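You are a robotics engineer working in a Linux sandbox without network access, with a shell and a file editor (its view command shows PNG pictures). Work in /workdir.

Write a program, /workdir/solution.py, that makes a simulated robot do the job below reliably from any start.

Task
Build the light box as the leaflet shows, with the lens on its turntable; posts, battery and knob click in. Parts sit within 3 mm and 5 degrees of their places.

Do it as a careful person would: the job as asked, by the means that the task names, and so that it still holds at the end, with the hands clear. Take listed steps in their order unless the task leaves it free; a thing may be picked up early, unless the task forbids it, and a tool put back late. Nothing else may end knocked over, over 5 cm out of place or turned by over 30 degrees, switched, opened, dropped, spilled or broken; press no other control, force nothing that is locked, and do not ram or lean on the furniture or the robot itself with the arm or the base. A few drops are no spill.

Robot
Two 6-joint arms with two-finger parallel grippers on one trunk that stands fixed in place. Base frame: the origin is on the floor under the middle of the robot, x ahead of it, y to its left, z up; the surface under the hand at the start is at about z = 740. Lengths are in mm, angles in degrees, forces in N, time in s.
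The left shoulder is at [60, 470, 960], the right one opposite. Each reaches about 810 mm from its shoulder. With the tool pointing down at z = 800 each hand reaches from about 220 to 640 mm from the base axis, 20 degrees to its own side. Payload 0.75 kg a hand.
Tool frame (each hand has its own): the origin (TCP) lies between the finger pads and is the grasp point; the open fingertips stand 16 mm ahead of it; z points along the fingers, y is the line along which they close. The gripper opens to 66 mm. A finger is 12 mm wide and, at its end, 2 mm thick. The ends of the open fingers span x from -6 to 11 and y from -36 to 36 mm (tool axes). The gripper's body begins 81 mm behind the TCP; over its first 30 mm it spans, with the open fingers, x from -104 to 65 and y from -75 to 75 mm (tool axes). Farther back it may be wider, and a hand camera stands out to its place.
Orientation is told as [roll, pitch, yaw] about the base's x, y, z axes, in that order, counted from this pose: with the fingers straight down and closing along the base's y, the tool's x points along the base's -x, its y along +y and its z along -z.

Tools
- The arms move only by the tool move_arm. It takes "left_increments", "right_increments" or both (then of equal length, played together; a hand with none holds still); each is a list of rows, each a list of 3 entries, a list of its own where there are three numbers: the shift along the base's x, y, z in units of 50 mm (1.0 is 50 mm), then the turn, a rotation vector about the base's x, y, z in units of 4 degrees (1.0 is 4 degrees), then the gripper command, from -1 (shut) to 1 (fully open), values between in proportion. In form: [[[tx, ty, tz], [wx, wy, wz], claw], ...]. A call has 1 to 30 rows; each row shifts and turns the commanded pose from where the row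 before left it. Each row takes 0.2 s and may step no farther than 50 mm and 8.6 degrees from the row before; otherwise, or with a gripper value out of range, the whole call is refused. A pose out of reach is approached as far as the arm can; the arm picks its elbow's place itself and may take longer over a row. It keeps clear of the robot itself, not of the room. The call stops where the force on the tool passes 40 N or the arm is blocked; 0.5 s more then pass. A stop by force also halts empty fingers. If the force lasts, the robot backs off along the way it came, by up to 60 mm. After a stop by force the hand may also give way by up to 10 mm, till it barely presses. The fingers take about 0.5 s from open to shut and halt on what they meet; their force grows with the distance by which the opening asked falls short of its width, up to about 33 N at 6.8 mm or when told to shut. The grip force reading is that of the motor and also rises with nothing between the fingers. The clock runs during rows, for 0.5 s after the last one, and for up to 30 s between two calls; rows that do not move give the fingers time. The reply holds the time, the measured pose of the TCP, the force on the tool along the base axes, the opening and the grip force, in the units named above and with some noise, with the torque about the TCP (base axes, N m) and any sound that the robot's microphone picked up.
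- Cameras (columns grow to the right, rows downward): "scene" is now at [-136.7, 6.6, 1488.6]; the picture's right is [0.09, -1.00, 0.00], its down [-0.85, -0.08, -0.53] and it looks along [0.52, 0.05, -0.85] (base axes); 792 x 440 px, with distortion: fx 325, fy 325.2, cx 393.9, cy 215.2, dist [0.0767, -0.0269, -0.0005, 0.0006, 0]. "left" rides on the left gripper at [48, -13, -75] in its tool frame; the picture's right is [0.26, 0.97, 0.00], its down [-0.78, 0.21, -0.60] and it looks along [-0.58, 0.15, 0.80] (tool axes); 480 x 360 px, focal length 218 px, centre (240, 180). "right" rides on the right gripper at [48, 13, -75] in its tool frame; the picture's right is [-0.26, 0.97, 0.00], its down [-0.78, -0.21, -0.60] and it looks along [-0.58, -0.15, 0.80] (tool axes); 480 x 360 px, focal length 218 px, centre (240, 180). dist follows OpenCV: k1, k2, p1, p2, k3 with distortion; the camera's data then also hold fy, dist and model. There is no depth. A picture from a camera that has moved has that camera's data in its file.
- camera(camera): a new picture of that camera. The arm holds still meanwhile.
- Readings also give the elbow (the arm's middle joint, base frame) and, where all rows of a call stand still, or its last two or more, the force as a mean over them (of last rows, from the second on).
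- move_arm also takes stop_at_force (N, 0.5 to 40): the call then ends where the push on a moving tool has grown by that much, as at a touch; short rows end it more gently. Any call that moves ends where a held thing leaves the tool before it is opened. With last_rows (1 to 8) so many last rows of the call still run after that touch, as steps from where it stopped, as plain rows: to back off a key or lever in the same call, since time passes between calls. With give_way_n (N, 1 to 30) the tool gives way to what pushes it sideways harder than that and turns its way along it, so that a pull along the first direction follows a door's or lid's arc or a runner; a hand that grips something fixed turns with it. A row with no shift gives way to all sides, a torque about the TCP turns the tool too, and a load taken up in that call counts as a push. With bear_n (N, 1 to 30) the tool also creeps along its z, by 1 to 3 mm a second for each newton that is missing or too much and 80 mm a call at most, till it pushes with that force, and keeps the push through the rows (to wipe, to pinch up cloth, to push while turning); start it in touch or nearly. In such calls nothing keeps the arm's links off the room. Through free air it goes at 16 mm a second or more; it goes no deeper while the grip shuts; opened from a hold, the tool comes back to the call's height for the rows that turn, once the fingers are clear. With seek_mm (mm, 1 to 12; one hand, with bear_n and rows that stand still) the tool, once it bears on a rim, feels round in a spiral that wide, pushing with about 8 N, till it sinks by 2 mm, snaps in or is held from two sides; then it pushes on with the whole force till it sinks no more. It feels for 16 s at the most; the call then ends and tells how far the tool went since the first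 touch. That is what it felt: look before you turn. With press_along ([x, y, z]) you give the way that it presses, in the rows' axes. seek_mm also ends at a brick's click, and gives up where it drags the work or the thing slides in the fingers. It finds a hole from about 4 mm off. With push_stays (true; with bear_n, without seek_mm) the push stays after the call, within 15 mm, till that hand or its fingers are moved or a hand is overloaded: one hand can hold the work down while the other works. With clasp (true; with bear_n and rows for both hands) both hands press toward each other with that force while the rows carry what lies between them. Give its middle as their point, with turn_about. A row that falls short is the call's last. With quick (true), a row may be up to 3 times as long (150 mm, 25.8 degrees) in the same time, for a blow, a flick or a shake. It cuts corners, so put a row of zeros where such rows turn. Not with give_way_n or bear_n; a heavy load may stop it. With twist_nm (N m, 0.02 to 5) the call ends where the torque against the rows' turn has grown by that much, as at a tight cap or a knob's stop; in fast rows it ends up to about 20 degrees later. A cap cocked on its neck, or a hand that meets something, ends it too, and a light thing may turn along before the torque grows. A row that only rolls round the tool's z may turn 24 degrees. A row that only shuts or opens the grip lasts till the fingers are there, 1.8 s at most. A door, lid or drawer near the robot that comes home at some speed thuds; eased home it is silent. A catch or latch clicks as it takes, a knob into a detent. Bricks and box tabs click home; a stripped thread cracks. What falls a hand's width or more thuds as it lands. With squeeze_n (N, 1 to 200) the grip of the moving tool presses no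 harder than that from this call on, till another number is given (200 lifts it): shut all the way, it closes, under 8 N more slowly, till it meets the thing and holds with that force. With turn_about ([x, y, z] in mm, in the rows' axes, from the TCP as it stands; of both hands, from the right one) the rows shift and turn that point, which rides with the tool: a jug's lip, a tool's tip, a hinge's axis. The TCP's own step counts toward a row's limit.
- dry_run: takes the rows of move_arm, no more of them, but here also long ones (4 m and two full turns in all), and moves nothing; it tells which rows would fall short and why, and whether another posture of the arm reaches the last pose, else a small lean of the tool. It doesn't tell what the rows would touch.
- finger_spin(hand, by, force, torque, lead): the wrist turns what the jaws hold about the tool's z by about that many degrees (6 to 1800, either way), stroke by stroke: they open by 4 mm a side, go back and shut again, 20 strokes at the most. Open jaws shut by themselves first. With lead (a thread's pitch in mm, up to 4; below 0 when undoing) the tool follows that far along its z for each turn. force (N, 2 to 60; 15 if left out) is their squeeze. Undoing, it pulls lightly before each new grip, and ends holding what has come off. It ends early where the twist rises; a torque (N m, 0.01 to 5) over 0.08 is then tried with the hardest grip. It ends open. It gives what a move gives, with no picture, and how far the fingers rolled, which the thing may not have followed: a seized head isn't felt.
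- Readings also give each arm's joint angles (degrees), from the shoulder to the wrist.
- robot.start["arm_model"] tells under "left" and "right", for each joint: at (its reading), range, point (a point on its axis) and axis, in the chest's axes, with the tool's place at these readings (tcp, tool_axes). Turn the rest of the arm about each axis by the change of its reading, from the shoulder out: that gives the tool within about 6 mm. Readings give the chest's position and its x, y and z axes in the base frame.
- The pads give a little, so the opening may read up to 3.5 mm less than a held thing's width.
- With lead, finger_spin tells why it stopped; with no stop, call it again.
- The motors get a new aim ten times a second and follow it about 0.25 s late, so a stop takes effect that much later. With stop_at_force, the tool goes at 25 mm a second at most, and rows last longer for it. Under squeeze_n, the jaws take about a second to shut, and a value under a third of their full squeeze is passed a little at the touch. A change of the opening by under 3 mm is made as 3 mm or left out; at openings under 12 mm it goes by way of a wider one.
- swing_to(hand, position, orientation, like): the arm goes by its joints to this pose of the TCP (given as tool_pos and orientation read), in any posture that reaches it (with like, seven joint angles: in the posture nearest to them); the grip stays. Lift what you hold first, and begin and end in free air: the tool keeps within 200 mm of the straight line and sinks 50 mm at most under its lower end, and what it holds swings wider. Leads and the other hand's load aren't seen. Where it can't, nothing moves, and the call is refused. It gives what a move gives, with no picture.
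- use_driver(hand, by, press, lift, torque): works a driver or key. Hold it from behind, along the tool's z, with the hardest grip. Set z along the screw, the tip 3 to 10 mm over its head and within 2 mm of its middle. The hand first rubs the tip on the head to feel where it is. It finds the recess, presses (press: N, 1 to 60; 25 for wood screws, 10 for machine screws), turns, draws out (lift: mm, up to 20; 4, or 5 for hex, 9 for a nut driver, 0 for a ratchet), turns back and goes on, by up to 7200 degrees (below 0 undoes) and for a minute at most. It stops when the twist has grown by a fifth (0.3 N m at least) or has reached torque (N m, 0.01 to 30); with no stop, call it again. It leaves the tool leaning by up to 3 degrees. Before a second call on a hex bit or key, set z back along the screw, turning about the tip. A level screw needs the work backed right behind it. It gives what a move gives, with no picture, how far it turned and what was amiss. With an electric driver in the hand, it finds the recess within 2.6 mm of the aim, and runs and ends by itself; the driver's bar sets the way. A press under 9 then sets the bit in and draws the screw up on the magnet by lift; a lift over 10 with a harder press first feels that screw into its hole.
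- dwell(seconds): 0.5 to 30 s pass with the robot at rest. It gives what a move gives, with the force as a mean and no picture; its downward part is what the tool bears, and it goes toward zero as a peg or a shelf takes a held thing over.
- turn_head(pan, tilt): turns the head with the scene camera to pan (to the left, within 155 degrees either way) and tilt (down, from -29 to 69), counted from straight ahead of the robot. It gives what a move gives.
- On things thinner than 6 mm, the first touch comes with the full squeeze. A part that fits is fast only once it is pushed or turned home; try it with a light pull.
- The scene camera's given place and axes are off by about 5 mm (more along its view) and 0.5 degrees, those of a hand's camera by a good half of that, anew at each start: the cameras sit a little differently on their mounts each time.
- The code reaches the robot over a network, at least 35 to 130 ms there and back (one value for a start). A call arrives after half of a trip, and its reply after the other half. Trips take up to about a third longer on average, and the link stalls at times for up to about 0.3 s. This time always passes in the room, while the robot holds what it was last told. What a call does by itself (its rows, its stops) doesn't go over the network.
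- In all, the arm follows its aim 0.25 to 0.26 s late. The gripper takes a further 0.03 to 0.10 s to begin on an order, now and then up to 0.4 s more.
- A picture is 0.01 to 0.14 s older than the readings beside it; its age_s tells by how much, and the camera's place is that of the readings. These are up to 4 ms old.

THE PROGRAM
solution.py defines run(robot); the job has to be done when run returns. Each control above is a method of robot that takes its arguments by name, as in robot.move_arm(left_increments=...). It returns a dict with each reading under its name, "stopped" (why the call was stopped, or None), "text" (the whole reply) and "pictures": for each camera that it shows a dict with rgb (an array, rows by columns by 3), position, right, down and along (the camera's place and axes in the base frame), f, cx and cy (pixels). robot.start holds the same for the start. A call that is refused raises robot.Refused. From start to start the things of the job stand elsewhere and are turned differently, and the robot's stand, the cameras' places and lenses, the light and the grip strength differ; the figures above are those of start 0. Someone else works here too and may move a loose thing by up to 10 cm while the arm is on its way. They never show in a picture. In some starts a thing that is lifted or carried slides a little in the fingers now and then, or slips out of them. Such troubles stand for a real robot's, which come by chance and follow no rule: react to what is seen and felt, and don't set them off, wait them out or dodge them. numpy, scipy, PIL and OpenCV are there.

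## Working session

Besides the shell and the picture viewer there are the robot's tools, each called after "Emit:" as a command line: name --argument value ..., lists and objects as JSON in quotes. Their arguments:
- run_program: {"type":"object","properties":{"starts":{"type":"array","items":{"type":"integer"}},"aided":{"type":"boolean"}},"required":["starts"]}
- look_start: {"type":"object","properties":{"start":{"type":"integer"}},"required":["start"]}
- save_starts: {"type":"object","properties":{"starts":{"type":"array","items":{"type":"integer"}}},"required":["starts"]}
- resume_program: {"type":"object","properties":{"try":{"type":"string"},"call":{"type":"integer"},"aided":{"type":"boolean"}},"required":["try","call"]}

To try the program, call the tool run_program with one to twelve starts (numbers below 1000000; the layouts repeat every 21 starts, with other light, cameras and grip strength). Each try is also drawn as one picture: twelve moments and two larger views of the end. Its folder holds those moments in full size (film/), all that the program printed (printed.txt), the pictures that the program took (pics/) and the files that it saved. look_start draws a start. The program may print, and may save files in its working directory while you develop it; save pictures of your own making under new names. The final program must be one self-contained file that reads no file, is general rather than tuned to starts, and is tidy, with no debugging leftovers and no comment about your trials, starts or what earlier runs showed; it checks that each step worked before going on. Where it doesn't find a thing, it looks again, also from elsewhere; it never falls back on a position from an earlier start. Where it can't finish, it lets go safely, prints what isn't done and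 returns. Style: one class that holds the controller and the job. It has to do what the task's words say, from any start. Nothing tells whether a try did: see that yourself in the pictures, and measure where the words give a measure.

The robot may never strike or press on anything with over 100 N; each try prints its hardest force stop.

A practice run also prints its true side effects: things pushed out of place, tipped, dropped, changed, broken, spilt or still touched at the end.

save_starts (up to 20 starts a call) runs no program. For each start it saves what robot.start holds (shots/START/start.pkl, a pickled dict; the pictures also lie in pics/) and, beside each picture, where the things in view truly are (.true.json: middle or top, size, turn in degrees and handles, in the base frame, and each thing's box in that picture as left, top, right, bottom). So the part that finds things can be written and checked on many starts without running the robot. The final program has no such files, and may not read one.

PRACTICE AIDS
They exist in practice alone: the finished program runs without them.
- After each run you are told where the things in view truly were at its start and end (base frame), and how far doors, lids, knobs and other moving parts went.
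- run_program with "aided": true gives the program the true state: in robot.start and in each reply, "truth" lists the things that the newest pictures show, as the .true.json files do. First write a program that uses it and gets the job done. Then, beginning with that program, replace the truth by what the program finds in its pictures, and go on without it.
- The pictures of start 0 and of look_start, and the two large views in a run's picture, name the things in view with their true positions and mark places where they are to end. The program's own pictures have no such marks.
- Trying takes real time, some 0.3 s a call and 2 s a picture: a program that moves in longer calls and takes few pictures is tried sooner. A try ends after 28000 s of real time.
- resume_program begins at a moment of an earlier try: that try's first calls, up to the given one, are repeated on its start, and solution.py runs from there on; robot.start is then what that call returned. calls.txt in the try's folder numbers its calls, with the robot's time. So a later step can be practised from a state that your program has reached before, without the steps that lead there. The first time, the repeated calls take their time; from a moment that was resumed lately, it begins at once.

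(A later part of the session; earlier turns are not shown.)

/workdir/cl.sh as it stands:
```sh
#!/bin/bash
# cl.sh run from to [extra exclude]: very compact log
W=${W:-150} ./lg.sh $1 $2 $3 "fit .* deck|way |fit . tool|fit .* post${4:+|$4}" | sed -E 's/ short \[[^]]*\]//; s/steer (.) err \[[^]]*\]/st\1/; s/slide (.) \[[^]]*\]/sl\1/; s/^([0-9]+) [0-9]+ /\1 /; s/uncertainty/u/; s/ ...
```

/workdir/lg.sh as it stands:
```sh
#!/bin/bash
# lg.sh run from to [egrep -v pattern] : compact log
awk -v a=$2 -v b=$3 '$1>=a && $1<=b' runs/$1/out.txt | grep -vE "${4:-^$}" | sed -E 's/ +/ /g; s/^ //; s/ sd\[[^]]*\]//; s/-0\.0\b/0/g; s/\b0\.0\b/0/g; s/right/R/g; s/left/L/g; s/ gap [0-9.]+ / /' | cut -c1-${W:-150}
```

View /workdir/runs/024_start121/film.png

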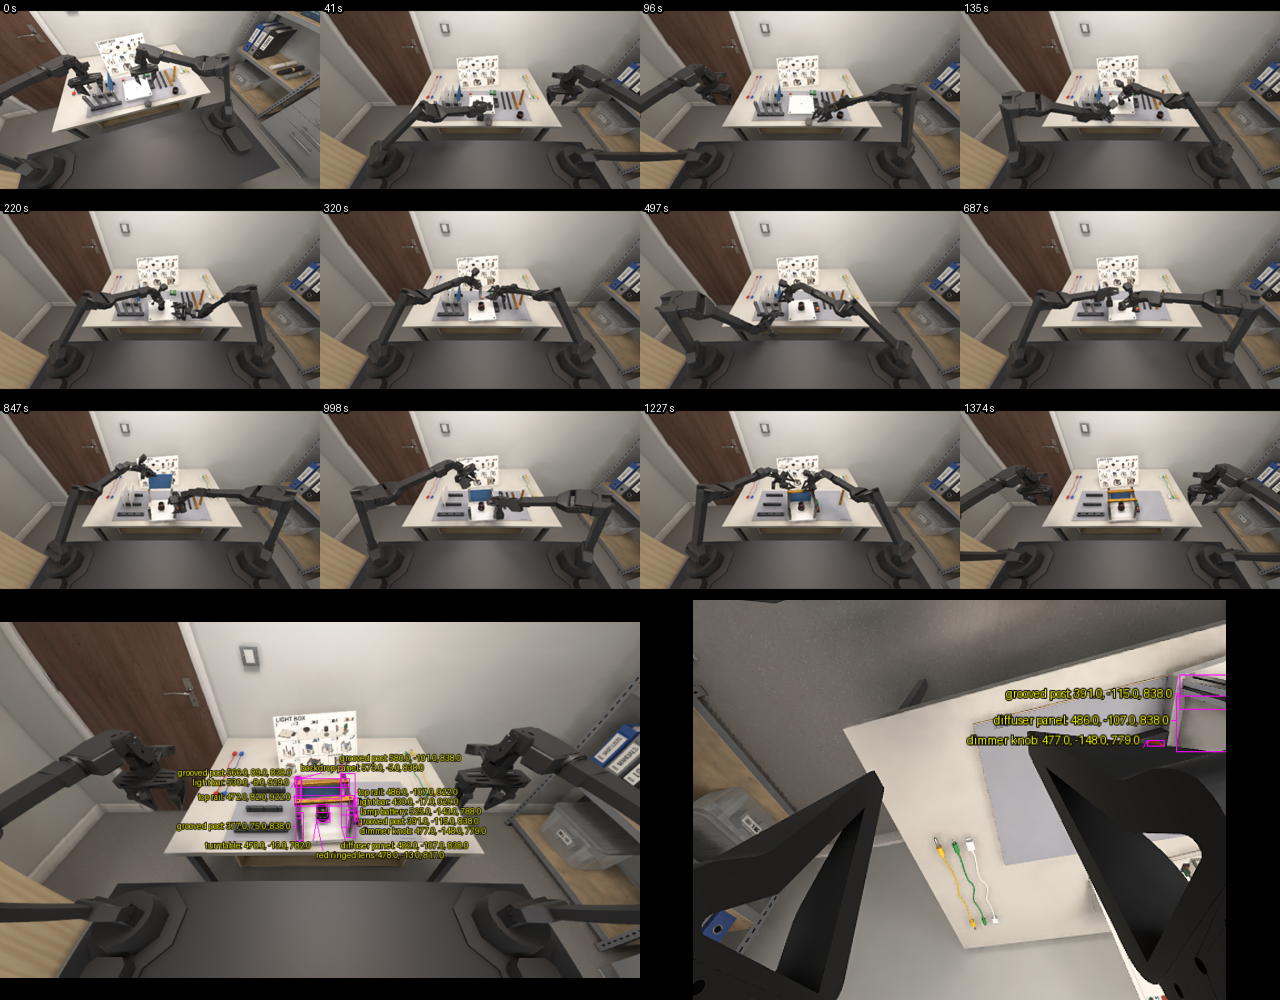

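```bash
cd /workdir; ls runs/024_start121 runs/024_start121/film; W=170 ./lg.sh 024_start121 745 790 "fit . tool"
```

```text
runs/024_start121:
calls.txt
film
film.png
moves.pkl
out.txt
ov
pics
printed.txt
solution.py
st

runs/024_start121/film:
00_0s.png
01_41s.png
02_96s.png
03_135s.png
04_220s.png
05_320s.png
06_497s.png
07_687s.png
08_847s.png
09_998s.png
10_1227s.png
11_1374s.png
746 1306 fit R deck n41 met1.00 chi0 [0 -0.1 0 0 0 0] 
746 1306 fit R light bar n83 met0.69 chi0 [0.2 0 0.1 0 0.1 -0.1] err[-0.4 -0.9 -2.1] t1
748 1308 gap L 38.0 -> 38.1
749 1311 slide L [427.1 54.1 961.1] short [-0.3 -0.3 -2.2] F [4 -4 -2] 
750 1311 fit L deck n46 met0.96 chi0 [-0.1 -0.1 0 0 0 0] 
750 1311 fit L light bar n63 met0.81 chi2 [0.7 1.3 0.2 -0.1 0.1 0] err[-0.2 -0.6 -2.3] t0
751 1311 fit R deck n40 met1.00 chi0 [-0.1 -0.1 0 0 0 0] 
751 1311 fit R light bar n86 met0.76 chi0 [0 0.1 0.1 -0.1 0.1 0] err[-0.1 -0.6 -2.2] t0
751 1311 MEASURED light bar [1.5 0.3 0.3] sure True clicked False
751 1311 > review
751 1311 way L [32 22 79 44 64 7] 2
753 1317 gap L 66.0 -> 66.1
754 1317 fit L deck n48 met0.90 chi0 [-0.1 0 0 0 0 0] 
754 1317 fit L turntable n13 met0.93 chi0 [-0.5 0.1 0 0 -0.1 0] err[-0.1 -1.3 -2.1] t0
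754 1317 fit L lens n96 met0.81 chi0 [-0.4 -0.2 0.4 -0.1 0.1 0] err[0.2 -0.1 -1.6] t0
754 1317 fit L rail n78 met0.69 chi1 [-0.1 0.4 -0.5 0.1 -0.2 0] err[0.3 -0.6 -7.2] t0
754 1317 fit L rail n93 met0.74 chi1 [-0.2 0.7 -0.4 -0.2 0 -0.2] err[-0.2 -1.7 -8.2] t0
754 1317 fit L light bar n130 met0.96 chi2 [0.4 -0.9 0 -0.5 0.4 -0.2] err[-0.1 -1.2 -2.4] t0
754 1317 fit L light bar n123 met0.88 chi0 [0.3 0.1 -0.2 0.2 -0.1 -0.2] err[0 -0.9 -2.4] t0
754 1317 way R [43 12 92 27 38 80] 2
756 1321 fit R deck n29 met1.00 chi0 [-0.1 -0.3 0 0 0 0] 
756 1321 fit R turntable n21 met0.64 chi0 [0.2 -0.1 0.3 0 0 0] err[0.1 -1.3 -1.9] t0
756 1321 fit R lens n71 met0.73 chi1 [-0.2 -0.6 -0.4 0.1 0.1 0] err[0.5 -0.5 -1.8] t0
756 1321 fit R rail n71 met0.87 chi2 [0 0.2 -0.5 0 0.2 0] err[0.3 -0.5 -7.2] t0
756 1321 fit R rail n61 met0.89 chi2 [-0.1 -0.6 -0.1 -0.1 -0.1 0.1] err[-0.1 -1.3 -8.1] t0
756 1321 fit R light bar n114 met0.99 chi1 [0.3 0.3 0.3 -0.1 -0.2 0.1] err[-0.3 -1.0 -2.2] t0
756 1321 fit R light bar n97 met0.89 chi2 [-0.1 0.3 0 0.1 0.1 0.1] err[0.3 -0.7 -2.3] t0
756 1321 > empty_hands
756 1321 > recover
756 1321 > put_back
756 1321 > return_deck
756 1321 way R PARK 2
757 1325 way L [69 52 64 -34 60 89] 4
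759 1331 fit L deck n35 met1.00 chi0 [-0.1 0.1 -0.2 0 0 0] 
760 1332 slide L [357.0 -27.9 790.5] short [-0.1 0.7 -1.4] F [-2 6 2] 
761 1334 slide L [357.0 -27.9 777.5] short [-0.5 2.1 -1.8] F [-1 3 2] 
762 1336 !! stopped in row 7 (L hand): the arm was blocked (hand on something outside); the commanded pose is now the m 
762 1336 ## TROUBLE the L arm was stopped: stopped in row 7 (L hand): the arm was blocked (hand on something outside); the commanded pose is now the measured one
762 1336 > recover
762 1336 > return_deck
762 1336 way L [69 54 59 -33 62 88] 2
764 1337 fit L deck n25 met0.76 chi2 [-3.6 1.8 0 0 0 0] 
765 1339 slide L [357.4 -37.2 790.4] short [0 0.4 3.8] F [1 -2 1] 
766 1340 slide L [357.4 -37.2 777.4] short [-0.1 0 -0.3] F [0 -1 2] 
768 1342 fit L deck n13 met0.92 chi1 [-2.1 0 -0.1 0 0 -0.2] 
768 1342 shove [38.6 2.9 0.1] gone [7.3 -16.5 -3.4] F [-20 8 2] deck [-59.4 -18.2 0.5 0 -0.1 3.9]
770 1345 slide L [344.5 -52.0 796.7] short [-0.5 1.2 -6.3] F [4 -8 -2] 
770 1345 way L [69 56 56 -33 63 87] 2
772 1347 fit L deck n17 met0.56 chi0 [-0.5 0 0 0 0 0.2] 
773 1348 slide L [359.5 -47.8 790.4] short [1.1 1.2 -0.1] F [-3 7 2] 
774 1350 slide L [359.5 -47.8 777.4] short [0.5 -0.7 2.1] F [1 -1 2] 
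775 1352 !! stopped in row 8 (L hand): the arm was blocked (hand on something outside); the commanded pose is now the m 
775 1352 ## TROUBLE the L arm was stopped: stopped in row 8 (L hand): the arm was blocked (hand on something outside); the commanded pose is now the measured one
775 1352 > recover
775 1352 > return_deck
775 1352 way L [69 58 50 -32 66 85] 2
777 1353 fit L deck n38 met0.70 chi4 [-4.4 6.9 0.1 0 0 -0.1] 
778 1355 slide L [358.3 -49.6 790.4] short [-0.2 2.0 -0.2] F [3 -10 -3] 
779 1356 slide L [358.3 -49.6 777.4] short [1.5 -1.6 4.1] F [-0 -1 1] 
781 1358 fit L deck n17 met0.52 REJECT chi1 [-3.0 0.1 -0.2 0 0 -0.3] 
781 1358 shove [37.9 2.8 0.1] gone [9.2 -16.7 -1.5] F [-19 8 2] deck [-55.0 -31.2 0.5 0 -0.1 4.0]
783 1362 slide L [346.4 -65.2 797.6] short [0.7 0.5 -1.9] F [4 -9 -4] 
783 1362 way L [71 59 52 -41 65 92] 2
785 1363 fit L deck n12 met0.65 chi2 [-4.1 0 -0.3 0 0 -0.2] 
786 1364 slide L [358.2 -60.5 789.6] short [-0.8 3.2 -5.7] F [2 -8 -3] 
787 1366 slide L [358.2 -60.5 776.6] short [0.1 -1.4 3.2] F [0 -1 1] 
788 1368 !! stopped in row 8 (L hand): the arm was blocked (hand on something outside); the commanded pose is now the m 
788 1368 ## TROUBLE the L arm was stopped: stopped in row 8 (L hand): the arm was blocked (hand on something outside); the commanded pose is now the measured one
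788 1368 ## GAVE UP g
788 1368 way L PARK 3
789 1374 END
```

```bash
cd /workdir; for s in 107 108 112 115 118 119 121 124; do echo "== $s"; grep -hE 'shove|draw_deck|return_deck|===== (2|4|8|11|14) ' runs/024_start$s/out.txt | cut -c1-130 | sed -E 's/ +/ /g'; done
```

```text
== 107
 49 103 > draw_deck
 57 115 shove [-25.0 -0.2 -0.0] gone [-25.1 -1.5 0.5] F [16 6 0] deck [-21.9 -1.0 0.0 -0.0 -0.0 1.2]
 59 117 shove [-11.3 0.6 -0.0] gone [-8.1 -0.1 -0.4] F [16 7 -2] deck [-30.7 -1.7 0.0 -0.0 -0.0 1.3]
 97 176 ===== 2 knob deck [465.8 -68.4 769.5 0.1 -0.1 1.2]
 215 428 ===== 2 knob deck [465.8 -68.5 770.0 0.1 -0.0 0.9]
 367 743 ===== 4 post deck [464.7 -68.1 769.8 0.0 -0.0 1.2]
 479 959 ===== 8 backdrop deck [465.7 -67.7 769.6 0.0 -0.0 1.2]
 724 1336 ===== 11 rail deck [466.4 -68.9 769.7 0.0 -0.1 1.2]
 840 1496 ===== 14 light bar deck [466.0 -68.4 769.7 0.0 -0.1 1.3]
 872 1543 > return_deck
== 108
 69 157 > draw_deck
 78 167 shove [-25.0 -0.1 0.0] gone [-25.9 -0.9 0.0] F [15 6 -3] deck [-24.4 -1.4 0.0 -0.0 -0.0 1.4]
 80 168 shove [-8.9 1.0 -0.0] gone [-8.4 -0.3 -0.1] F [15 5 -0] deck [-32.9 -1.8 0.0 -0.0 -0.0 1.9]
 115 223 > draw_deck
 151 263 ===== 2 knob deck [452.3 -115.2 769.6 -0.0 -0.1 2.2]
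 242 419 ===== 4 post deck [452.4 -115.3 770.1 -0.0 -0.1 2.2]
 351 614 ===== 8 backdrop deck [451.7 -114.9 770.4 -0.0 -0.1 2.1]
 524 891 ===== 11 rail deck [452.3 -115.2 770.9 -0.0 -0.1 1.9]
 633 1050 ===== 14 light bar deck [452.1 -114.6 770.9 -0.0 -0.2 2.0]
 709 1154 > return_deck
== 112
 89 194 > draw_deck
 98 210 shove [-25.0 -0.2 -0.0] gone [-22.3 -1.9 0.1] F [15 5 -1] deck [-21.4 -2.2 0.0 -0.0 -0.0 1.0]
 100 212 shove [-25.0 1.0 -0.0] gone [-22.3 -0.6 0.2] F [16 5 -1] deck [-43.5 -3.3 0.1 -0.0 -0.0 1.2]
 102 214 shove [-18.5 2.0 -0.0] gone [-15.1 0.3 -0.0] F [14 6 -2] deck [-58.7 -3.3 0.1 -0.0 -0.0 1.4]
 138 272 ===== 2 knob deck [484.7 -22.7 769.4 -0.0 -0.0 0.7]
 230 477 ===== 2 knob deck [485.7 -23.2 769.6 -0.0 -0.1 0.7]
 312 677 ===== 2 knob deck [486.0 -23.3 769.4 -0.0 -0.1 0.7]
 432 886 ===== 4 post deck [485.6 -23.0 769.9 -0.0 -0.1 0.7]
 540 1101 ===== 8 backdrop deck [486.2 -23.3 770.0 -0.0 -0.1 0.8]
 709 1385 ===== 11 rail deck [486.2 -23.7 770.0 -0.0 -0.1 0.7]
 830 1587 ===== 14 light bar deck [486.5 -23.5 770.1 -0.0 -0.1 0.7]
 866 1644 > return_deck
 875 1670 shove [38.4 0.5 0.1] gone [5.7 -20.0 -4.7] F [-22 8 3] deck [-57.1 -16.1 0.3 -0.0 -0.0 1.4]
 882 1681 > return_deck
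 888 1687 shove [34.8 0.4 0.1] gone [7.7 -18.2 -5.3] F [-22 9 1] deck [-52.4 -37.4 0.3 -0.0 -0.0 1.4]
 895 1697 > return_deck
 901 1704 shove [35.2 0.4 0.1] gone [6.1 -16.8 -3.3] F [-20 10 2] deck [-52.4 -57.0 0.2 -0.0 -0.0 0.9]
 910 1724 shove [33.3 0.2 0.1] gone [24.9 8.0 -3.1] F [-19 -5 2] deck [-37.9 -51.4 0.2 -0.0 -0.0 1.2]
== 115
 54 131 > draw_deck
 62 140 shove [-25.0 -0.1 -0.0] gone [-24.8 -2.7 0.3] F [17 7 -2] deck [-23.2 -2.6 0.0 -0.0 0.0 1.1]
 64 142 shove [-25.0 1.3 -0.0] gone [-23.5 -0.8 0.1] F [15 4 -0] deck [-46.7 -3.9 0.0 -0.0 0.0 1.3]
 66 144 shove [-16.3 2.5 -0.0] gone [-11.5 -0.2 0.1] F [16 5 1] deck [-57.9 -4.0 0.1 -0.0 0.0 1.2]
 68 146 shove [-8.5 2.5 -0.0] gone [-6.7 0.9 -0.1] F [15 4 -1] deck [-64.8 -3.2 0.1 -0.0 0.0 1.5]
 100 189 ===== 2 knob deck [475.4 -72.3 767.9 0.0 -0.0 1.2]
 201 420 ===== 2 knob deck [475.8 -72.0 768.7 -0.0 -0.0 1.1]
 279 563 ===== 4 post deck [474.7 -71.9 768.8 -0.0 -0.0 1.1]
 388 781 ===== 8 backdrop deck [475.5 -72.1 768.7 -0.0 -0.1 1.2]
 557 1063 ===== 11 rail deck [476.2 -72.0 768.7 -0.0 -0.0 1.2]
 664 1219 ===== 14 light bar deck [475.6 -71.1 768.7 -0.0 -0.0 1.2]
 718 1301 > return_deck
 725 1319 shove [46.4 1.0 0.0] gone [32.1 13.5 -2.4] F [-20 -6 2] deck [-39.3 8.4 0.4 -0.0 -0.0 1.4]
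== 118
 52 111 > draw_deck
 60 120 shove [-25.0 -0.1 0.0] gone [-23.7 -1.9 0.0] F [16 8 -2] deck [-23.3 -2.8 0.0 -0.0 -0.0 0.9]
 62 122 shove [-10.3 1.8 -0.0] gone [-24.0 12.5 -0.0] F [10 6 -0] deck [-47.6 8.8 0.0 -0.0 0.0 8.1]
 95 173 > draw_deck
 130 207 > draw_deck
 165 275 ===== 2 knob deck [444.5 -56.4 769.2 -0.0 -0.0 7.3]
 319 588 ===== 4 post deck [443.3 -56.7 769.8 -0.1 0.0 7.4]
 451 839 ===== 8 backdrop deck [443.9 -57.1 769.8 -0.1 -0.0 7.3]
 757 1298 ===== 11 rail deck [444.9 -56.5 769.7 -0.1 -0.0 6.3]
 874 1477 ===== 14 light bar deck [444.8 -56.6 769.8 -0.1 -0.0 6.4]
 908 1530 > return_deck
 916 1553 shove [25.1 2.8 0.0] gone [5.4 -9.0 -0.9] F [-16 8 1] deck [-45.9 7.2 0.3 -0.0 -0.0 6.3]
 924 1563 shove [24.7 2.5 0.0] gone [4.0 -8.1 -3.6] F [-18 6 3] deck [-45.5 6.4 0.3 -0.0 -0.0 6.3]
 931 1572 > return_deck
== 119
 57 136 > draw_deck
 65 145 shove [-25.0 0.0 -0.0] gone [-22.9 -2.3 -0.0] F [18 8 -0] deck [-21.2 -2.7 -0.0 -0.0 0.0 0.7]
 67 147 shove [-25.0 1.4 0.0] gone [-23.1 -0.6 0.0] F [16 5 1] deck [-44.3 -3.3 0.0 -0.0 0.0 1.8]
 69 149 shove [-18.0 2.4 0.0] gone [-16.3 0.8 -0.1] F [16 6 -1] deck [-60.6 -2.6 -0.0 -0.0 0.0 2.5]
 106 209 > draw_deck
 155 277 ===== 2 knob deck [477.3 -14.3 767.7 -0.1 0.0 2.5]
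 337 624 ===== 4 post deck [477.8 -14.4 768.3 -0.2 0.0 2.5]
 476 856 ===== 8 backdrop deck [478.0 -15.1 767.9 -0.2 0.0 2.5]
 605 1085 ===== 11 rail deck [477.7 -14.7 767.4 -0.2 0.0 2.6]
 708 1240 ===== 14 light bar deck [477.8 -14.7 767.2 -0.2 0.1 2.5]
 743 1298 > return_deck
 751 1324 > return_deck
 757 1330 shove [37.6 1.7 -0.0] gone [4.8 -17.8 -3.6] F [-21 8 1] deck [-58.9 -26.6 0.4 -0.0 -0.0 2.1]
 764 1340 > return_deck
 770 1346 shove [39.1 1.7 -0.0] gone [6.7 -19.0 -3.5] F [-21 8 2] deck [-57.9 -51.8 0.4 -0.0 -0.0 1.8]
 778 1355 shove [39.5 1.4 -0.0] gone [21.8 -12.7 1.0] F [-14 -5 2] deck [-41.5 -61.5 0.4 -0.0 -0.0 2.9]
 787 1375 shove [24.5 1.3 -0.0] gone [16.6 7.3 -5.4] F [-20 -6 2] deck [-30.4 -57.1 0.4 -0.0 -0.0 3.3]
 795 1384 shove [13.7 0.8 -0.0] gone [12.0 4.0 0.5] F [-19 -6 1] deck [-21.0 -55.8 0.4 -0.0 -0.0 5.1]
== 121
 55 134 > draw_deck
 63 142 shove [-25.0 -0.0 -0.0] gone [-24.2 -3.1 0.1] F [18 9 -0] deck [-22.0 -3.8 0.0 -0.0 -0.0 0.3]
 65 144 shove [-24.9 2.0 -0.0] gone [-31.8 7.0 0.0] F [11 5 0] deck [-54.1 3.0 0.0 -0.0 -0.0 4.7]
 67 146 shove [-11.2 -2.0 -0.0] gone [-8.0 -3.1 0.2] F [18 10 -1] deck [-61.8 0.1 0.1 -0.0 -0.0 4.3]
 99 188 > draw_deck
 128 230 ===== 2 knob deck [480.1 -14.8 769.7 -0.0 -0.0 4.3]
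 313 586 ===== 4 post deck [480.6 -14.5 770.9 -0.0 -0.1 4.3]
 440 819 ===== 8 backdrop deck [481.5 -15.0 771.2 -0.0 -0.2 4.3]
 584 1060 ===== 11 rail deck [481.2 -15.0 771.4 0.0 -0.2 4.2]
 703 1229 ===== 14 light bar deck [481.4 -13.7 771.4 0.0 -0.2 4.2]
 756 1321 > return_deck
 762 1336 > return_deck
 768 1342 shove [38.6 2.9 0.1] gone [7.3 -16.5 -3.4] F [-20 8 2] deck [-59.4 -18.2 0.5 -0.0 -0.1 3.9]
 775 1352 > return_deck
 781 1358 shove [37.9 2.8 0.1] gone [9.2 -16.7 -1.5] F [-19 8 2] deck [-55.0 -31.2 0.5 -0.0 -0.1 4.0]
== 124
 52 127 > draw_deck
 62 153 shove [-25.0 -0.0 -0.0] gone [-24.4 -2.2 0.4] F [18 8 -1] deck [-22.9 -2.3 0.0 0.0 -0.0 1.2]
 64 154 shove [-25.0 1.1 -0.0] gone [-30.3 3.9 -0.1] F [11 4 -1] deck [-53.4 0.9 0.0 -0.0 -0.0 5.0]
 66 156 shove [-11.6 -1.0 -0.0] gone [-10.9 -2.8 0.1] F [16 7 -2] deck [-64.0 -1.5 0.0 -0.0 -0.0 4.4]
 102 217 ===== 2 knob deck [476.2 -72.0 767.1 0.0 0.0 3.7]
 155 339 > draw_deck
 155 339 ===== 2 knob deck [476.3 -72.2 766.9 0.0 0.0 3.7]
 155 339 > draw_deck
 155 339 ===== 2 knob deck [476.3 -72.2 766.9 0.0 0.0 3.7]
 155 339 > draw_deck
 155 339 ===== 2 knob deck [476.3 -72.2 766.9 0.0 0.0 3.7]
 155 339 > draw_deck
 155 339 ===== 2 knob deck [476.3 -72.2 766.9 0.0 0.0 3.7]
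 155 339 > draw_deck
 155 339 ===== 2 knob deck [476.3 -72.2 766.9 0.0 0.0 3.7]
 155 339 > draw_deck
 155 339 ===== 2 knob deck [476.3 -72.2 766.9 0.0 0.0 3.7]
 155 339 > draw_deck
 203 450 ===== 4 post deck [476.5 -72.4 766.8 0.0 0.0 3.7]
 309 654 ===== 8 backdrop deck [475.8 -72.2 766.8 0.0 0.1 3.9]
 504 968 ===== 11 rail deck [476.0 -72.5 766.7 0.0 0.1 4.0]
 603 1097 ===== 14 light bar deck [475.9 -72.0 766.5 0.0 0.1 3.8]
 641 1160 > return_deck
 648 1178 shove [44.8 3.1 -0.1] gone [30.9 14.3 -4.0] F [-19 -7 2] deck [-38.4 10.5 0.2 0.0 0.0 4.0]
```

```bash
cd /workdir; cat src/6_moving.py
```

```text
    # ------------------------------------------------------------ moving

    def send(self, arm, orders):
        """Plays joint orders as rows. Gives the reason for a stop, if any."""
        q = [arm.order]
        for order in orders:
            q += list(np.linspace(q[-1], order, 2 + int(strides(arm.side, np.array([q[-1], order]))[0] / 0.9))[1:])
        for at in range(0, len(q) - 1, 30):
            some = np.array(q[at:at + 31])
            poses = links(arm.side, some - sag(some))[-1]
            shifts, turns = np.diff(poses[:, :3, 3], axis=0), untwist(poses[1:] @ inv(poses[:-1]))[:, 3:]
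            rows = [[(by / 50).tolist(), (turn / 4).tolist(), arm.claw] for by, turn in zip(shifts, turns)]
            reply = self.robot.move_arm(**{arm.name + "_increments": rows})
            before, arm.order = arm.read, some[-1]
            self.take_readings(reply)
            self.wander(arm, norm((arm.read - before) * LEVERS))
            self.clicked |= any(word in str(reply.get("heard")) for word in ("snap", "click"))
            if reply["stopped"]:
                self.rest(arm)
                return reply["stopped"]
        return None

    def rest(self, arm):
        """Takes the posture that the arm has come to as the one that it was told."""
        arm.aim, arm.order = arm.read.copy(), arm.read.copy()

    def wander(self, arm, way):
        """The farther a hand goes, the less its present error tells about the next."""
        kept = np.exp(-(way / 250)**1.5)
        arm.tool.T = twist(kept * untwist(arm.tool.T))
        self.cov[arm.tool.at] *= kept
        self.cov[:, arm.tool.at] *= kept
        self.doubt(arm.tool, np.sqrt(1 - kept**2) * np.array(DRIFT))

    def give(self, arm, q, force):
        """How far the joints yield while the fingers exert a force."""
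        pad = frame(put(self.tool_at(arm, q), [PAD])[0])
        return force @ joint_steps(arm.side, q, pad)[:3] / RAD / 1000 / STIFFNESS

    def follow(self, arm, postures, trust=1.0, force=None):
        """Moves through postures, leading each joint by its slack."""
        aims = np.vstack([arm.aim, paced(arm.side, np.vstack([arm.aim, postures - arm.offset]))])
        steps, lead, orders = np.diff(aims, axis=0), np.clip(arm.order - arm.aim, -slack(arm.aim), slack(arm.aim)), []
        for aim, step in zip(aims, np.vstack([steps[:1], steps])):
            lead = np.where(np.abs(step * LEVERS) > 0.08, np.sign(step) * slack(aim), lead)
            orders.append(aim + lead + (0 if force is None else self.give(arm, aim + arm.offset, force)))
        self.carry_out(arm, orders, aims[-1], trust)

    def carry_out(self, arm, orders, aim, trust):
        """Sends orders that should end at an aim. `trust` is the share of the miss at the end that is laid
        to the arm's own errors and not to chance or to a touch."""
        arm.aim = aim
        if stopped := self.send(arm, [*orders, orders[-1]]):
            raise InterruptedError(f"the {arm.name} arm was stopped: {stopped}")
        miss = trust * (arm.read - arm.aim)
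        arm.aim, arm.order = arm.aim + miss, arm.order + miss

    def aimed(self, arm):
        return self.tool_at(arm, arm.aim + arm.offset)

    def straight(self, arm, T, leeway=1.5):
        """Postures on the straight line from where the tool is aimed to T, or within a leeway of it."""
        start = self.aimed(arm)
        step = untwist(inv(start) @ T)
        tools = start @ twist(np.linspace(0, 1, 2 + int(norm(step) / 10))[1:, None] * step)
        q = self.solve(arm, tools, LONGEST_REACH)
        lack = norm((tools - self.tool_at(arm, q))[:, :3, 3])
        if lack[-1] > leeway or not np.isfinite(strain(arm, q, 4)).all() or np.abs(q[-1] - arm.aim).max() > 90:
            raise RuntimeError(f"the {arm.name} arm can't go straight there")
        return q

    def slide(self, arm, T, trust=1.0, leeway=1.5):
        """Goes straight to T. Gives by how much the tool fell short, in the base frame."""
        self.follow(arm, self.straight(arm, T, leeway), trust)
        return T[:3, 3] - self.world(arm.tool)[:3, 3]

    def rise(self, arm, height):
        self.slide(arm, shift(z=height) @ self.aimed(arm), leeway=15)

    def steer(self, arm, T, heading, points, trust=0.0):
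        """Shifts the hand, without the turns that the robot makes only coarsely, so that points of the tool come
        to lie as at T: closely across a heading and roughly along it. Gives by how much each point fell short."""
        told, goals = links(arm.side, arm.order - sag(arm.order))[-1], put(T, points)
        by = (goals - put(self.world(arm.tool), points)).mean(0)
        for scale in (8, 4, 2, 0.8, 0.3, 0.1):
            tries = np.vstack([by, by + scale * self.random.normal(size=(300, 3))])
            orders = order_for(arm.side, frame(tries) @ told)
            aims = np.clip(arm.read, orders - slack(orders), orders + slack(orders))
            errors = put(self.tool_at(arm, aims + arm.offset), points) - goals
            errors -= 0.6 * dot(errors, heading)[..., None] * heading
            idle = np.abs(orders - aims - arm.order + arm.aim).sum(1)
            beyond = np.maximum(orders - sag(orders) - HIGHEST_JOINTS - 4 * SPARE, 0).sum(1)
            best = (dot(errors, errors).mean(1) + 0.4 * idle + 1000 * beyond).argmin()
            by = tries[best]
        shares = np.linspace(0, 1, 2 + int(norm(by) / 10))[1:, None]
        self.carry_out(arm, order_for(arm.side, frame(shares * by) @ told), aims[best], trust)
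        return goals - put(self.world(arm.tool), points)

    def settle(self, arm, T, heading, points, within):
        """Steers toward T in short steps along a heading, till points of the tool lie near enough to their lines."""
        for back in (6, 4, 2, 0):
            if norm(np.cross(self.steer(arm, frame(-back * heading) @ T, heading, points, 0.55), heading)).max() < within:
                return

    def bear_down(self, arm, T, force):
        """Pushes straight down, the tool being at T. Gives the reason for a stop, if any."""
        q = self.solve(arm, T)
        give = self.give(arm, q, -force * Z)
        stopped = self.send(arm, [q - arm.offset + give + np.clip(12 * give, -slack(q), slack(q))] * 3)
        arm.aim = arm.read
        return stopped

    def ease(self, arm):
        """Stops pushing and stays."""
        self.send(arm, arm.read[None])
        self.rest(arm)

    def set_gap(self, arm, gap):
        claw = float(2 * gap / WIDEST - 1)
        if claw != arm.claw:
            arm.claw = claw
            self.send(arm, arm.order[None])

    def way_to(self, arm, goal, margins):
        """A route with the widest margin that can be had; the other arm makes way where it must."""
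        other = self.other(arm)
        for margin in margins:
            path = self.route(arm, goal, margin)
            if path is None and other.load is None and not self.parked(other):
                aside = self.route(other, PARKED, margin)
                if aside is not None:
                    self.follow(other, aside[1:])
                    path = self.route(arm, goal, margin)
            if path is not None:
                break
        return path

    def travel(self, arm, goal):
        path = self.way_to(arm, goal, (22, 14, 8, 4))
        if path is None:
            raise RuntimeError(f"no free way for the {arm.name} arm")
        self.follow(arm, path[1:])

    def parked(self, arm):
        return np.abs(self.posture(arm) - PARKED).max() < 5

    def park(self, *arms):
        for arm in sorted(arms, key=lambda arm: -self.world(arm.tool)[2, 3]):
            if not self.parked(arm):
                self.travel(arm, PARKED)

    def sweep(self, arm, tools):
        """The balls of an arm at tool frames that it is about to go to."""
        centres, radii = self.balls(arm, self.solve(arm, np.array(tools)), WIDEST)
        return np.c_[centres.reshape(-1, 3), np.tile(radii, len(tools))]

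    def make_way(self, arm, tools):
        other = self.other(arm)
        if self.clearance(other, self.posture(other), other.gap, self.room(), None, self.sweep(arm, tools)) < 8:
            self.park(other)
```

```bash
cd /workdir; W=140 ./cl.sh 024_start111 596 617 | tail -n 42
```

```text
597 fR light bar n29 met0.72 [-0.3 0.1 -2.1 0 0.3 0] err[0.2 -4.4 -1.7] t2
597 u 2.44
599 fL rail n57 met0.77 [0.3 0.3 -0.4 0.2 0 0] err[1.4 -1.3 -9.0] t0
599 fL rail n93 met0.72 [-0.4 -0.1 0.1 0.1 0.2 -0.1] err[1.2 -1.2 -7.9] t0
599 fL light bar n105 met0.97 [2.3 -0.1 -0.1 0.2 0.9 -0.3] err[0.5 -1.0 -2.1] t2
599 u 0.57
600 slR F [9 7 1] feet[51.1 -94.9 180.9 51.8 95.1 181.8]
601 fL light bar n104 met0.88 [-0.1 -0.1 -0.3 0 0.1 0] err[1.0 -0.7 -1.4] t2
602 stR F [10 7 1] feet[49.1 -96.1 170.3 50.1 93.9 170.9]
603 stR F [8 6 1] feet[49.9 -95.7 169.6 50.8 94.3 170.6]
604 stR F [8 5 0] feet[49.6 -94.6 162.5 50.4 95.3 163.8]
605 stR F [5 3 -0] feet[50.1 -93.7 161.5 50.8 96.3 163.5]
606 fL light bar n104 met0.95 [-0.3 -0.1 -0.4 0.1 0.1 0] err[1.0 -0.7 -2.4] t2
607 bear 6 feet[47.8 -97.8 153.5 47.6 92.2 150.2] F [-7 -4 2] gap 21.0
608 fL light bar n104 met0.94 [-0.5 -0.1 -0.4 0 -0.6 -0.1] err[0.6 -2.0 -3.1] t1
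609 stR F [-9 -6 1] feet[50.4 -95.9 151.8 51.2 94.1 150.5]
611 fL light bar n103 met0.98 [0 0.2 0.1 0 -0.1 0.1] err[1.1 -1.9 -2.6] t1
613 gap R 38.0 -> 38.0
614 slR F [-10 -5 -3] 
615 fL light bar n105 met0.99 [0.4 -0.9 -0.5 0.2 0.2 -0.2] err[0.4 -1.2 -2.9] t0
616 fR light bar n56 met1.00 [0.6 -0.2 0.5 0 -0.1 -0.1] err[0.4 -0.9 -2.7] t0
616 MEASURED light bar [1.1 -0.2 0.3] sure True clicked False
616 ===== 14 light bar deck [461.5 -113.7 767.4 -0.1 0.1 1.2]
616 > recover
616 ===== 14 light bar deck [461.5 -113.7 767.4 -0.1 0.1 1.2]
616 > recover
616 ===== 14 light bar deck [461.5 -113.7 767.4 -0.1 0.1 1.2]
616 > recover
616 ===== 14 light bar deck [461.5 -113.7 767.4 -0.1 0.1 1.2]
616 > recover
616 ===== 14 light bar deck [461.5 -113.7 767.4 -0.1 0.1 1.2]
616 > recover
616 ===== 14 light bar deck [461.5 -113.7 767.4 -0.1 0.1 1.2]
616 > recover
616 ===== 14 light bar deck [461.5 -113.7 767.4 -0.1 0.1 1.2]
616 ## GAVE UP step
616 > empty_hands
616 > recover
616 > put_back
616 > review
```

```bash
cd /workdir; sed -n 49,254p src/7_job.py
```

```text
    def loose(self, sort):
        return [part for part in self.parts if part.kind is sort and part.place is None]

    def built(self, place):
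        return next((part for part in self.parts if part.place is place), None)

    def forget(self, part):
        self.parts = [other for other in self.parts if other is not part]

    def spot(self, view, sort, spots=WORK_AREA, least=0.3):
        """Adds a part of a sort where a view shows one."""
        spots = spots[sum((norm(spots - place) < 30 for other, place in self.illusions if other is sort), 0 * spots[:, 0]) < 2]
        T, merit = self.detect(view, sort, spots) if sort.colour and len(spots) else (None, 0)
        if merit < least:
            return None
        T, uneven = settled(sort, T, self.ground)
        part = self.new_part(sort, T, FIXED)
        part.lean = uneven * 7 * min(1, 40 / part.solids[0, 3:5].max())
        spread = [7, 7, 0.4, 0.3, 0.3, 12] if sort is BATTERY else [4, 4, 0.4, 0.3, 0.3, 8 if len(sort.turns) < 9 else 0.1]
        self.doubt(part, spread + (len(sort.turns) < 9) * part.lean * LEAN, inv(T) @ frame(put(T, [sort.middle])[0]), anew=True)
        return part

    def take_stock(self):
        """Looks over the whole table with the head."""
        self.park(*[arm for arm in self.arms if arm.load is None])
        view = self.look()
        for sort in (LENS, BAR, BATTERY, KNOB, RAIL, TURNTABLE):
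            for _ in range(sum(other is sort for other, _ in STEPS) - sum(part.kind is sort for part in self.parts)):
                self.spot(view, sort)

    def inspect(self, points, *bodies, arms=None, sides=None, **wishes):
        """Has a free hand look at points from the best place for it, unlike the sides seen so far. Gives the view, if any."""
        sides = [] if sides is None else sides
        for _ in range(3):
            spot = best_of(self.viewpoint(arm, points, unlike=sides, **wishes) for arm in arms or self.arms if arm.load is None)
            if spot is None:
                return None
            sides.append(spot.along)
            if (path := self.way_to(spot.arm, spot.q, (22, 14))) is not None:
                self.follow(spot.arm, path[1:])
                self.set_gap(spot.arm, WIDEST)
                return self.look(spot.arm, *bodies)
        return None

    def outline(self, part):
        points = skin(part.solids[:1] + [0, 0, 0, 1.5, 1.5, 0, 0], 12)
        points = put(self.world(part), points[self.random.permutation(len(points))[:60]])
        return points[distance(points, self.room(part)) > -2] + 1.5 * Z

    def search(self, sort):
        """Looks for a missing part with the head, then from near by."""
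        self.take_stock()
        for x, y in SEARCH_PLACES[::-1 if sort is TURNTABLE or sort is LENS else 1]:
            if self.loose(sort):
                return
            patch = grid(x + np.arange(-60, 61, 30), y + np.arange(-60, 61, 30), [0])
            patch[:, 2] = self.ground(patch) + 10
            if view := self.inspect(put(self.board.T, patch), nearest=170):
                self.spot(view, sort, WORK_AREA[norm(WORK_AREA - [x, y]) < 220])
        if not self.loose(sort):
            self.illusions = []
            raise RuntimeError(f"the {sort.name} is not to be found")

    def examine(self, part):
        """Measures a loose part from near by, from up to three sides, or gives it up as lost."""
        sort, sides, glimpsed = part.kind, [], False
        was = put(inv(self.board.T) @ self.world(part), [sort.middle])[0, :2]
        for least in (0.6, 0.55, 0.5):
            view = self.inspect(self.outline(part), sides=sides, nearest=110 + part.solids[0, 3:6].max() / 2)
            if view is None:
                break
            part.sure = part.parent is self.deck and self.fit(view, part, least) > 0
            if sort.colour and not part.sure:
                self.forget(part)
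                found = self.spot(view, sort, was + grid(*[np.arange(-24, 25, 1.5)] * 2), 0.5)
                glimpsed |= found is not None
                found = found or self.spot(view, sort, was + grid(*[np.arange(-120, 121, 3)] * 2), 0.4)
                if found is None:
                    continue
                part = found
                if sort is BATTERY:
                    self.turn_battery(view, part)
            part.sure = part.sure or self.fit(view, part, least) > 0
            if part.sure:
                return
        self.forget(part)
        self.illusions += [(sort, was)] * (1 if glimpsed else 2)

    def find(self, sort):
        """Makes sure of the loose parts of a sort."""
        for _ in range(5):
            if not self.loose(sort):
                self.search(sort)
            for part in self.loose(sort):
                if not part.sure:
                    self.examine(part)
            if self.loose(sort) and all(part.sure for part in self.loose(sort)):
                return
        raise RuntimeError(f"the {sort.name} can't be made out")

    # ------------------------------------------------------------ handling

    def holds(self, arm):
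        return arm.gap > max(arm.width - 4.5, 0.6)

    def close_on(self, arm, part, grip, width):
        """Closes a hand on a resting or held part."""
        def tool(back):
            return self.world(part) @ grip @ shift(z=-back)

        if not self.held(part):
            self.make_way(arm, [tool(0), tool(STAND_OFF), shift(z=part.kind.rise) @ tool(0)])
        self.set_gap(arm, opening(width))
        self.travel(arm, self.solve(arm, tool(STAND_OFF)))
        part.sure, was = False, part.T[:3, 3]
        seen = self.look(arm, part).met[0] or self.setbacks > 1
        if part.parent is self.board and not part.fast and (not seen or norm(part.T[:3, 3] - was) > 6):
            raise RuntimeError(f"the {part.name} is not where it was")
        part.fast = False
        heading = tool(0)[:3, 2]
        self.slide(arm, tool(34))
        self.settle(arm, tool(22), heading, [PAD], (opening(width) - width) / 4)
        if self.steer(arm, tool(0), heading, [PAD])[0] @ heading > 4:
            self.slide(arm, tool(STAND_OFF), 0, 15)
            raise RuntimeError(f"the fingers met something on their way to the {part.name}")
        arm.width = width
        self.set_gap(arm, 0)
        if not self.holds(arm) or arm.gap > width + 2:
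            self.let_go(arm)
            raise RuntimeError(f"the fingers did not close on the {part.name}")
        part.sure = True

    def grasp(self, arm, part, grip, width):
        self.close_on(arm, part, grip, width)
        about = self.world(arm.tool) @ frame(PAD)
        seat = untwist(inv(about) @ self.world(part) @ grip @ frame(PAD)) * [1, 0, 1, 0, 1, 0]
        part.parent, part.T = arm.tool, frame(PAD) @ twist(seat) @ frame(-PAD) @ inv(grip)
        self.hang(part, arm.tool, [1.2, 0.3, 1.2, 0.6, 2, 0.6], about)
        arm.load = part

    def let_go(self, arm):
        """Opens a hand and draws it back along its fingers."""
        self.ease(arm)
        self.set_gap(arm, opening(arm.width))
        arm.load = None
        with suppress(RuntimeError):  # at the joints' limits the next route leads out
            self.slide(arm, self.aimed(arm) @ shift(z=-STAND_OFF), leeway=15)

    def put_down(self, arm, base, spread):
        part = arm.load
        self.hang(part, base, spread, frame(self.world(part)[:3, 3]))
        self.let_go(arm)

    def abandon(self, arm):
        """Opens a hand whose load sticks or has slipped out. The part will be looked for where it was taken from."""
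        part = arm.load
        self.put_down(arm, self.board, FIXED)
        part.T, part.sure, part.lean = part.origin, False, 8
        self.doubt(part, [3, 3, 3, 2, 2, 4], anew=True)

    def check_load(self, arm, *watchers):
        """Measures how the load sits in the fingers. Tells whether it was seen."""
        part = arm.load
        if not self.holds(arm):
            raise RuntimeError(f"the {part.name} has slipped out")
        self.doubt(part, SLIDE, inv(part.T) @ frame(PAD))
        return any([self.look(watcher, part).met[0] for watcher in watchers or [arm]])

    def pick(self, plan):
        arm, part = plan.arm, plan.part
        part.origin = inv(self.board.T) @ self.world(part)
        self.grasp(arm, part, plan.grip, plan.width)
        start = self.world(arm.tool)
        with suppress(InterruptedError, RuntimeError):
            self.rise(arm, part.kind.rise)
        if (self.world(arm.tool) - start)[2, 3] < part.kind.rise - 15:
            self.abandon(arm)
            raise RuntimeError(f"the {part.name} did not come up")
        self.check_load(arm)

    def hand_over(self, arm, plan):
        part = arm.load
        self.travel(arm, self.solve(arm, plan.pose @ inv(part.T)))
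        self.check_load(arm)
        self.grasp(plan.taker, part, plan.grip, plan.width)
        self.let_go(arm)
        self.check_load(plan.taker)

    def set_down(self, arm, pose):
        def tool(height):
            return shift(z=height) @ pose @ inv(part.T)

        part = arm.load
        self.make_way(arm, [tool(30), tool(0), tool(0) @ shift(z=-STAND_OFF)])
        self.travel(arm, self.solve(arm, tool(max(30, part.kind.rise))))
        self.check_load(arm)
        self.slide(arm, tool(8))
        self.slide(arm, tool(-1.5), trust=0)
        self.put_down(arm, self.board, [2, 2, 1, 2, 2, 3])
        part.sure = bool(self.look(arm, part).met[0])

    def change_grip(self, arm, finals):
        part = arm.load
        plan = self.plan_change(arm, part, inv(part.T), arm.width, finals)
        plan = plan or self.plan_hand_over(arm, part, inv(part.T), arm.width, [part.kind.costs] * 2)
        if plan is None:
```

```bash
cd /workdir; sed -n 89,222p src/5_planning.py; sed -n 1,40p dev/dv.py; ls runs/024_start111/st/step14*
```

```text
    def reach_cost(self, arm, tools, rise, leeway=0):
        """Strain of gripping or letting go at tool frames, with the way in along the fingers and the way up."""
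        q = self.solve(arm, np.stack([tools, tools @ shift(z=-STAND_OFF), shift(z=rise) @ tools]))
        return np.where(np.abs(q - q[0]).max((0, -1)) < 50, strain(arm, q, leeway).max(0), np.inf)

    def crowding(self, arm, tools, widths, rise, room, leeway=0):
        """Cost of how near the same moves come to other things."""
        stops = [(tools @ shift(z=-back), opening(widths)) for back in (0, 12, 28, STAND_OFF)]
        stops += [(shift(z=up) @ tools, widths) for up in (0, rise / 4, rise / 2, rise)]
        gaps, alive = np.full(len(tools), 30.0), np.arange(len(tools))
        for T, gap in stops:
            gaps[alive] = np.minimum(gaps[alive], leeway + self.clearance(arm, self.solve(arm, T[alive]), gap[alive], room))
            alive = np.flatnonzero(gaps > 0)
        return np.where(gaps > 0, 5 / (np.abs(gaps) + 1.5), np.inf)

    def access(self, arm, sort, T, grips, widths, rise, room, leeway=0):
        """For each grip on a part at T, the least cost among the part's like turns and the tool frame for it."""
        tools = each(T @ sort.turns, grips).reshape(len(sort.turns), len(grips), 4, 4)
        costs = self.reach_cost(arm, tools, rise, leeway)
        costs += norm(self.solve(arm, tools)[..., 3::2]) / 150
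        open_ = np.isfinite(costs)
        costs[open_] += self.crowding(arm, tools[open_], np.broadcast_to(widths, costs.shape)[open_], rise, room, leeway)
        return costs.min(0), tools[costs.argmin(0), np.arange(len(grips))]

    def final_grips(self, part, place):
        """For each arm, the cost of building the part in with each grip."""
        sort, room = part.kind, self.room(part)
        return [sort.costs + np.min([self.access(arm, sort, shift(z=drop) @ self.deck.T @ place, sort.grips, sort.widths,
                                                 sort.entry + HOVER - drop, room)[0] + drop / 6 for drop in sort.drops], 0)
                for arm in self.arms]

    def plan_set_down(self, arm, part, grip, width, finals):
        """Where to put a part down so that a hand can take it with a final grip, or else with any."""
        sort, room = part.kind, self.room(part)
        spots = put(inv(self.board.T) @ self.deck.T, grid([-72, -36, 0, 36, 72], [-72, -36, 0, 36, 72], [0]))[:, :2]
        spots = np.vstack([spots, grid([-115, -70], [-220, -270, -320])])
        lying = each(spin(Z, np.arange(0, 360, 15)), np.array([
            shift(z=-put(rest, skin(sort.solids))[:, 2].min()) @ shift(*-put(rest, [sort.middle])[0, :2]) @ rest
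            for rest in sort.rests]))
        poses = self.board.T @ each(frame(np.c_[spots, self.ground(spots)]), lying)
        above = distance(put(shift(z=40) @ poses, sort.balls[:, :3]), room)
        beside = distance(put(shift(z=14) @ poses, sort.balls[:, :3]), room)
        costs = self.reach_cost(arm, poses @ grip, 30)
        open_ = np.flatnonzero(np.isfinite(costs) & ((np.minimum(above, beside) - sort.balls[:, 3]).min(1) > 9))
        costs = costs[open_] + self.crowding(arm, poses[open_] @ grip, np.full(len(open_), width), 30, room, 3)
        keep = np.argsort(costs + self.random.uniform(0, 1, len(costs)))[:min(3600 // len(sort.turns), np.isfinite(costs).sum())]
        poses, costs = poses[open_][keep], costs[keep]
        plans = [Record(cost=cost + 25, pose=pose, taker=None) for cost, pose in zip(costs[:1], poses)]
        from_above = (sort.rests[0] @ sort.grips)[:, 2, 2] < -0.25
        for taker, final in zip(self.arms, np.where(from_above, finals, np.inf)):
            good = np.argsort(final)[:min(24, np.isfinite(final).sum())]
            grips = each(sort.turns[::1 + len(sort.turns) // 13], sort.grips[good])
            if len(grips) and len(poses):
                which = np.resize(good, len(grips))
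                tools = each(poses, grips)
                totals = (costs[:, None] + final[which]).ravel() + self.reach_cost(taker, tools, sort.rise)
                widths = np.resize(sort.widths[which], len(tools))
                best, cost = cheapest(totals, lambda k: self.crowding(taker, tools[k], widths[k], sort.rise, room))
                if best is not None:
                    plans.append(Record(cost=cost, pose=poses[best // len(grips)], taker=None))
        return best_of(plans)

    def plan_hand_over(self, arm, part, grip, width, finals):
        """How to hold a part out so that the other hand can take it with a final grip."""
        sort, taker, room = part.kind, self.other(arm), self.room(part)
        final = finals[taker is self.arms[1]]
        good = np.argsort(final)[:min(60, np.isfinite(final).sum())]
        grips = each(sort.turns[::1 + len(sort.turns) // 13], sort.grips[good])
        which, radii = np.resize(good, len(grips)), arm.hand[:, 3]
        gaps = np.full(len(grips), 30.0)
        for leaving, coming in ((0, 0), (25, 0), (0, 25)):
            giving = self.hand_at(arm, grip @ shift(z=-leaving), opening(width))
            taking = self.hand_at(taker, grips @ shift(z=-coming), opening(sort.widths[which]))
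            gaps = np.minimum(gaps, apart(taking, radii, giving, radii))
        grips, which, gaps = grips[gaps > 4], which[gaps > 4], gaps[gaps > 4]
        if not len(grips):
            return None
        turns = pointing(*grid(np.arange(-120, 121, 20), np.arange(0, 106, 15), [-90, -45, 0, 45, 90, 180]).T)
        poses = turns @ inv(frame(axes=grip[:3, :3])) @ frame(-sort.middle)
        poses = each(frame(grid([330, 410], [-140, -70, 0, 70, 140], [1030, 1080])), poses)
        costs = self.reach_cost(arm, poses @ grip, 0) + 1.5 * (1 - poses[:, 2, 2]) + (poses[:, 2, 3] - 900) / 150
        keep = np.argsort(costs + self.random.uniform(0, 1.5, len(costs)))[:min(400, np.isfinite(costs).sum())]
        poses, tools = poses[keep], each(poses[keep], grips)
        totals = (costs[keep, None] + final[which] + 15 / gaps).ravel() + self.reach_cost(taker, tools, 0)
        load = Record(T=inv(grip), kind=sort)

        def crowded(k):
            giving, taking = self.solve(arm, poses[k // len(grips)] @ grip), self.solve(taker, tools[k] @ shift(z=-20))
            gap = np.minimum(self.clearance(arm, giving, WIDEST, room, load), self.clearance(taker, taking, WIDEST, room))
            (a, a_radii), (b, b_radii) = self.balls(arm, giving, width), self.balls(taker, taking, width)
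            return np.where((gap > 25) & (apart(a[:, -12:], a_radii[-12:], b, b_radii) > 20)
                            & (apart(a, a_radii, b[:, -12:], b_radii[-12:]) > 20), 0, np.inf)

        best, cost = cheapest(totals, crowded)
        if best is None:
            return None
        return Record(cost=cost, pose=poses[best // len(grips)], taker=taker, grip=grips[best % len(grips)],
                      width=sort.widths[which[best % len(grips)]])

    def plan_change(self, arm, part, grip, width, finals):
        """The best way from a grip to a final one."""
        plans = [self.plan_set_down(arm, part, grip, width, finals)] if part.kind.set_down else []
        if not any(plan and plan.cost < 25 for plan in plans):
            plans.append(self.plan_hand_over(arm, part, grip, width, finals))
        return best_of(plans)

    def plan_pick(self, part, finals, direct_only=False):
        """The arm and grip with which to take up a resting part."""
        sort, room, T = part.kind, self.room(part), self.world(part)
        costs, tools = (np.concatenate(column) for column in zip(*[
            self.access(arm, sort, T, sort.grips, sort.widths, sort.rise, room) for arm in self.arms]))

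        def pick(k, cost, direct=False):
            return Record(cost=cost, part=part, arm=self.arms[k // len(sort.grips)], grip=inv(T) @ tools[k],
                          width=sort.widths[k % len(sort.grips)], direct=direct)

        costs += self.random.uniform(0, self.setbacks, len(costs))
        direct = costs + np.concatenate(finals)
        plans = [pick(direct.argmin(), direct.min(), True)] if np.isfinite(direct.min()) else []
        if direct.min() > 9 and not direct_only:
            costs = costs + np.tile(sort.costs, 2)
            for k in np.argsort(costs + self.random.uniform(0, 2, len(costs)))[:min(30, np.isfinite(costs).sum())]:
                plan = pick(k, costs[k] + 3)
                change = self.plan_change(plan.arm, part, plan.grip, plan.width, finals)
                if change:
                    plan.cost += change.cost
                    plans.append(plan)
                if sum(plan.cost < 25 for plan in plans) > 3 or len(plans) > 7:
                    break
        return best_of(plans)

    def plan_fetch(self, parts, finals):
        plan = best_of(self.plan_pick(part, finals, direct_only=True) for part in parts)
        return plan if plan and plan.cost < 9 else best_of([plan] + [self.plan_pick(part, finals) for part in parts[:2]])
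# offline: source + dev logger in this namespace
import sys,glob,pickle,json,time,numpy as np
sys.path.insert(0,'/workdir/dev')
exec(compile(''.join(open(f).read() for f in sorted(glob.glob('/workdir/src/*.py')))+open('/workdir/dev/devlog.py').read(),'all','exec'))
from lay import DECK
def picture(run,n):
    ns=sorted(int(f.split('/')[-1][:-4]) for f in glob.glob(f'/workdir/runs/{run}/st/[0-9]*.pkl')); fs=sorted(glob.glob(f'/workdir/runs/{run}/pics/*.png'),key=lambda f:int(f.split('/')[-1].split('_')[0]))
    fs=fs[3:] if len(fs)>len(ns) and '000_' in fs[0] else fs; f=fs[ns.index(n)]; d=json.load(open(f[:-4]+'.json')); d['rgb']=cv2.imread(f)[...,::-1]; return f.split('_')[-1][:-4],d
def replay(run,n):
    """belief just after picture n was taken, and the view"""
    c,d=picture(run,n); st=pickle.load(open('/workdir/shots/0/start.pkl','rb'))
    b=Dev(Record(start=st,camera=lambda camera:dict(pictures={c:d}),n=n,truth=None))
    load_state(b,open(f'/workdir/runs/{run}/st/{n:03d}.pkl','rb').read())
    return b,b.take_picture({a.name:a for a in b.arms}.get(c))
runs/024_start111/st/step14_616.pkl
```

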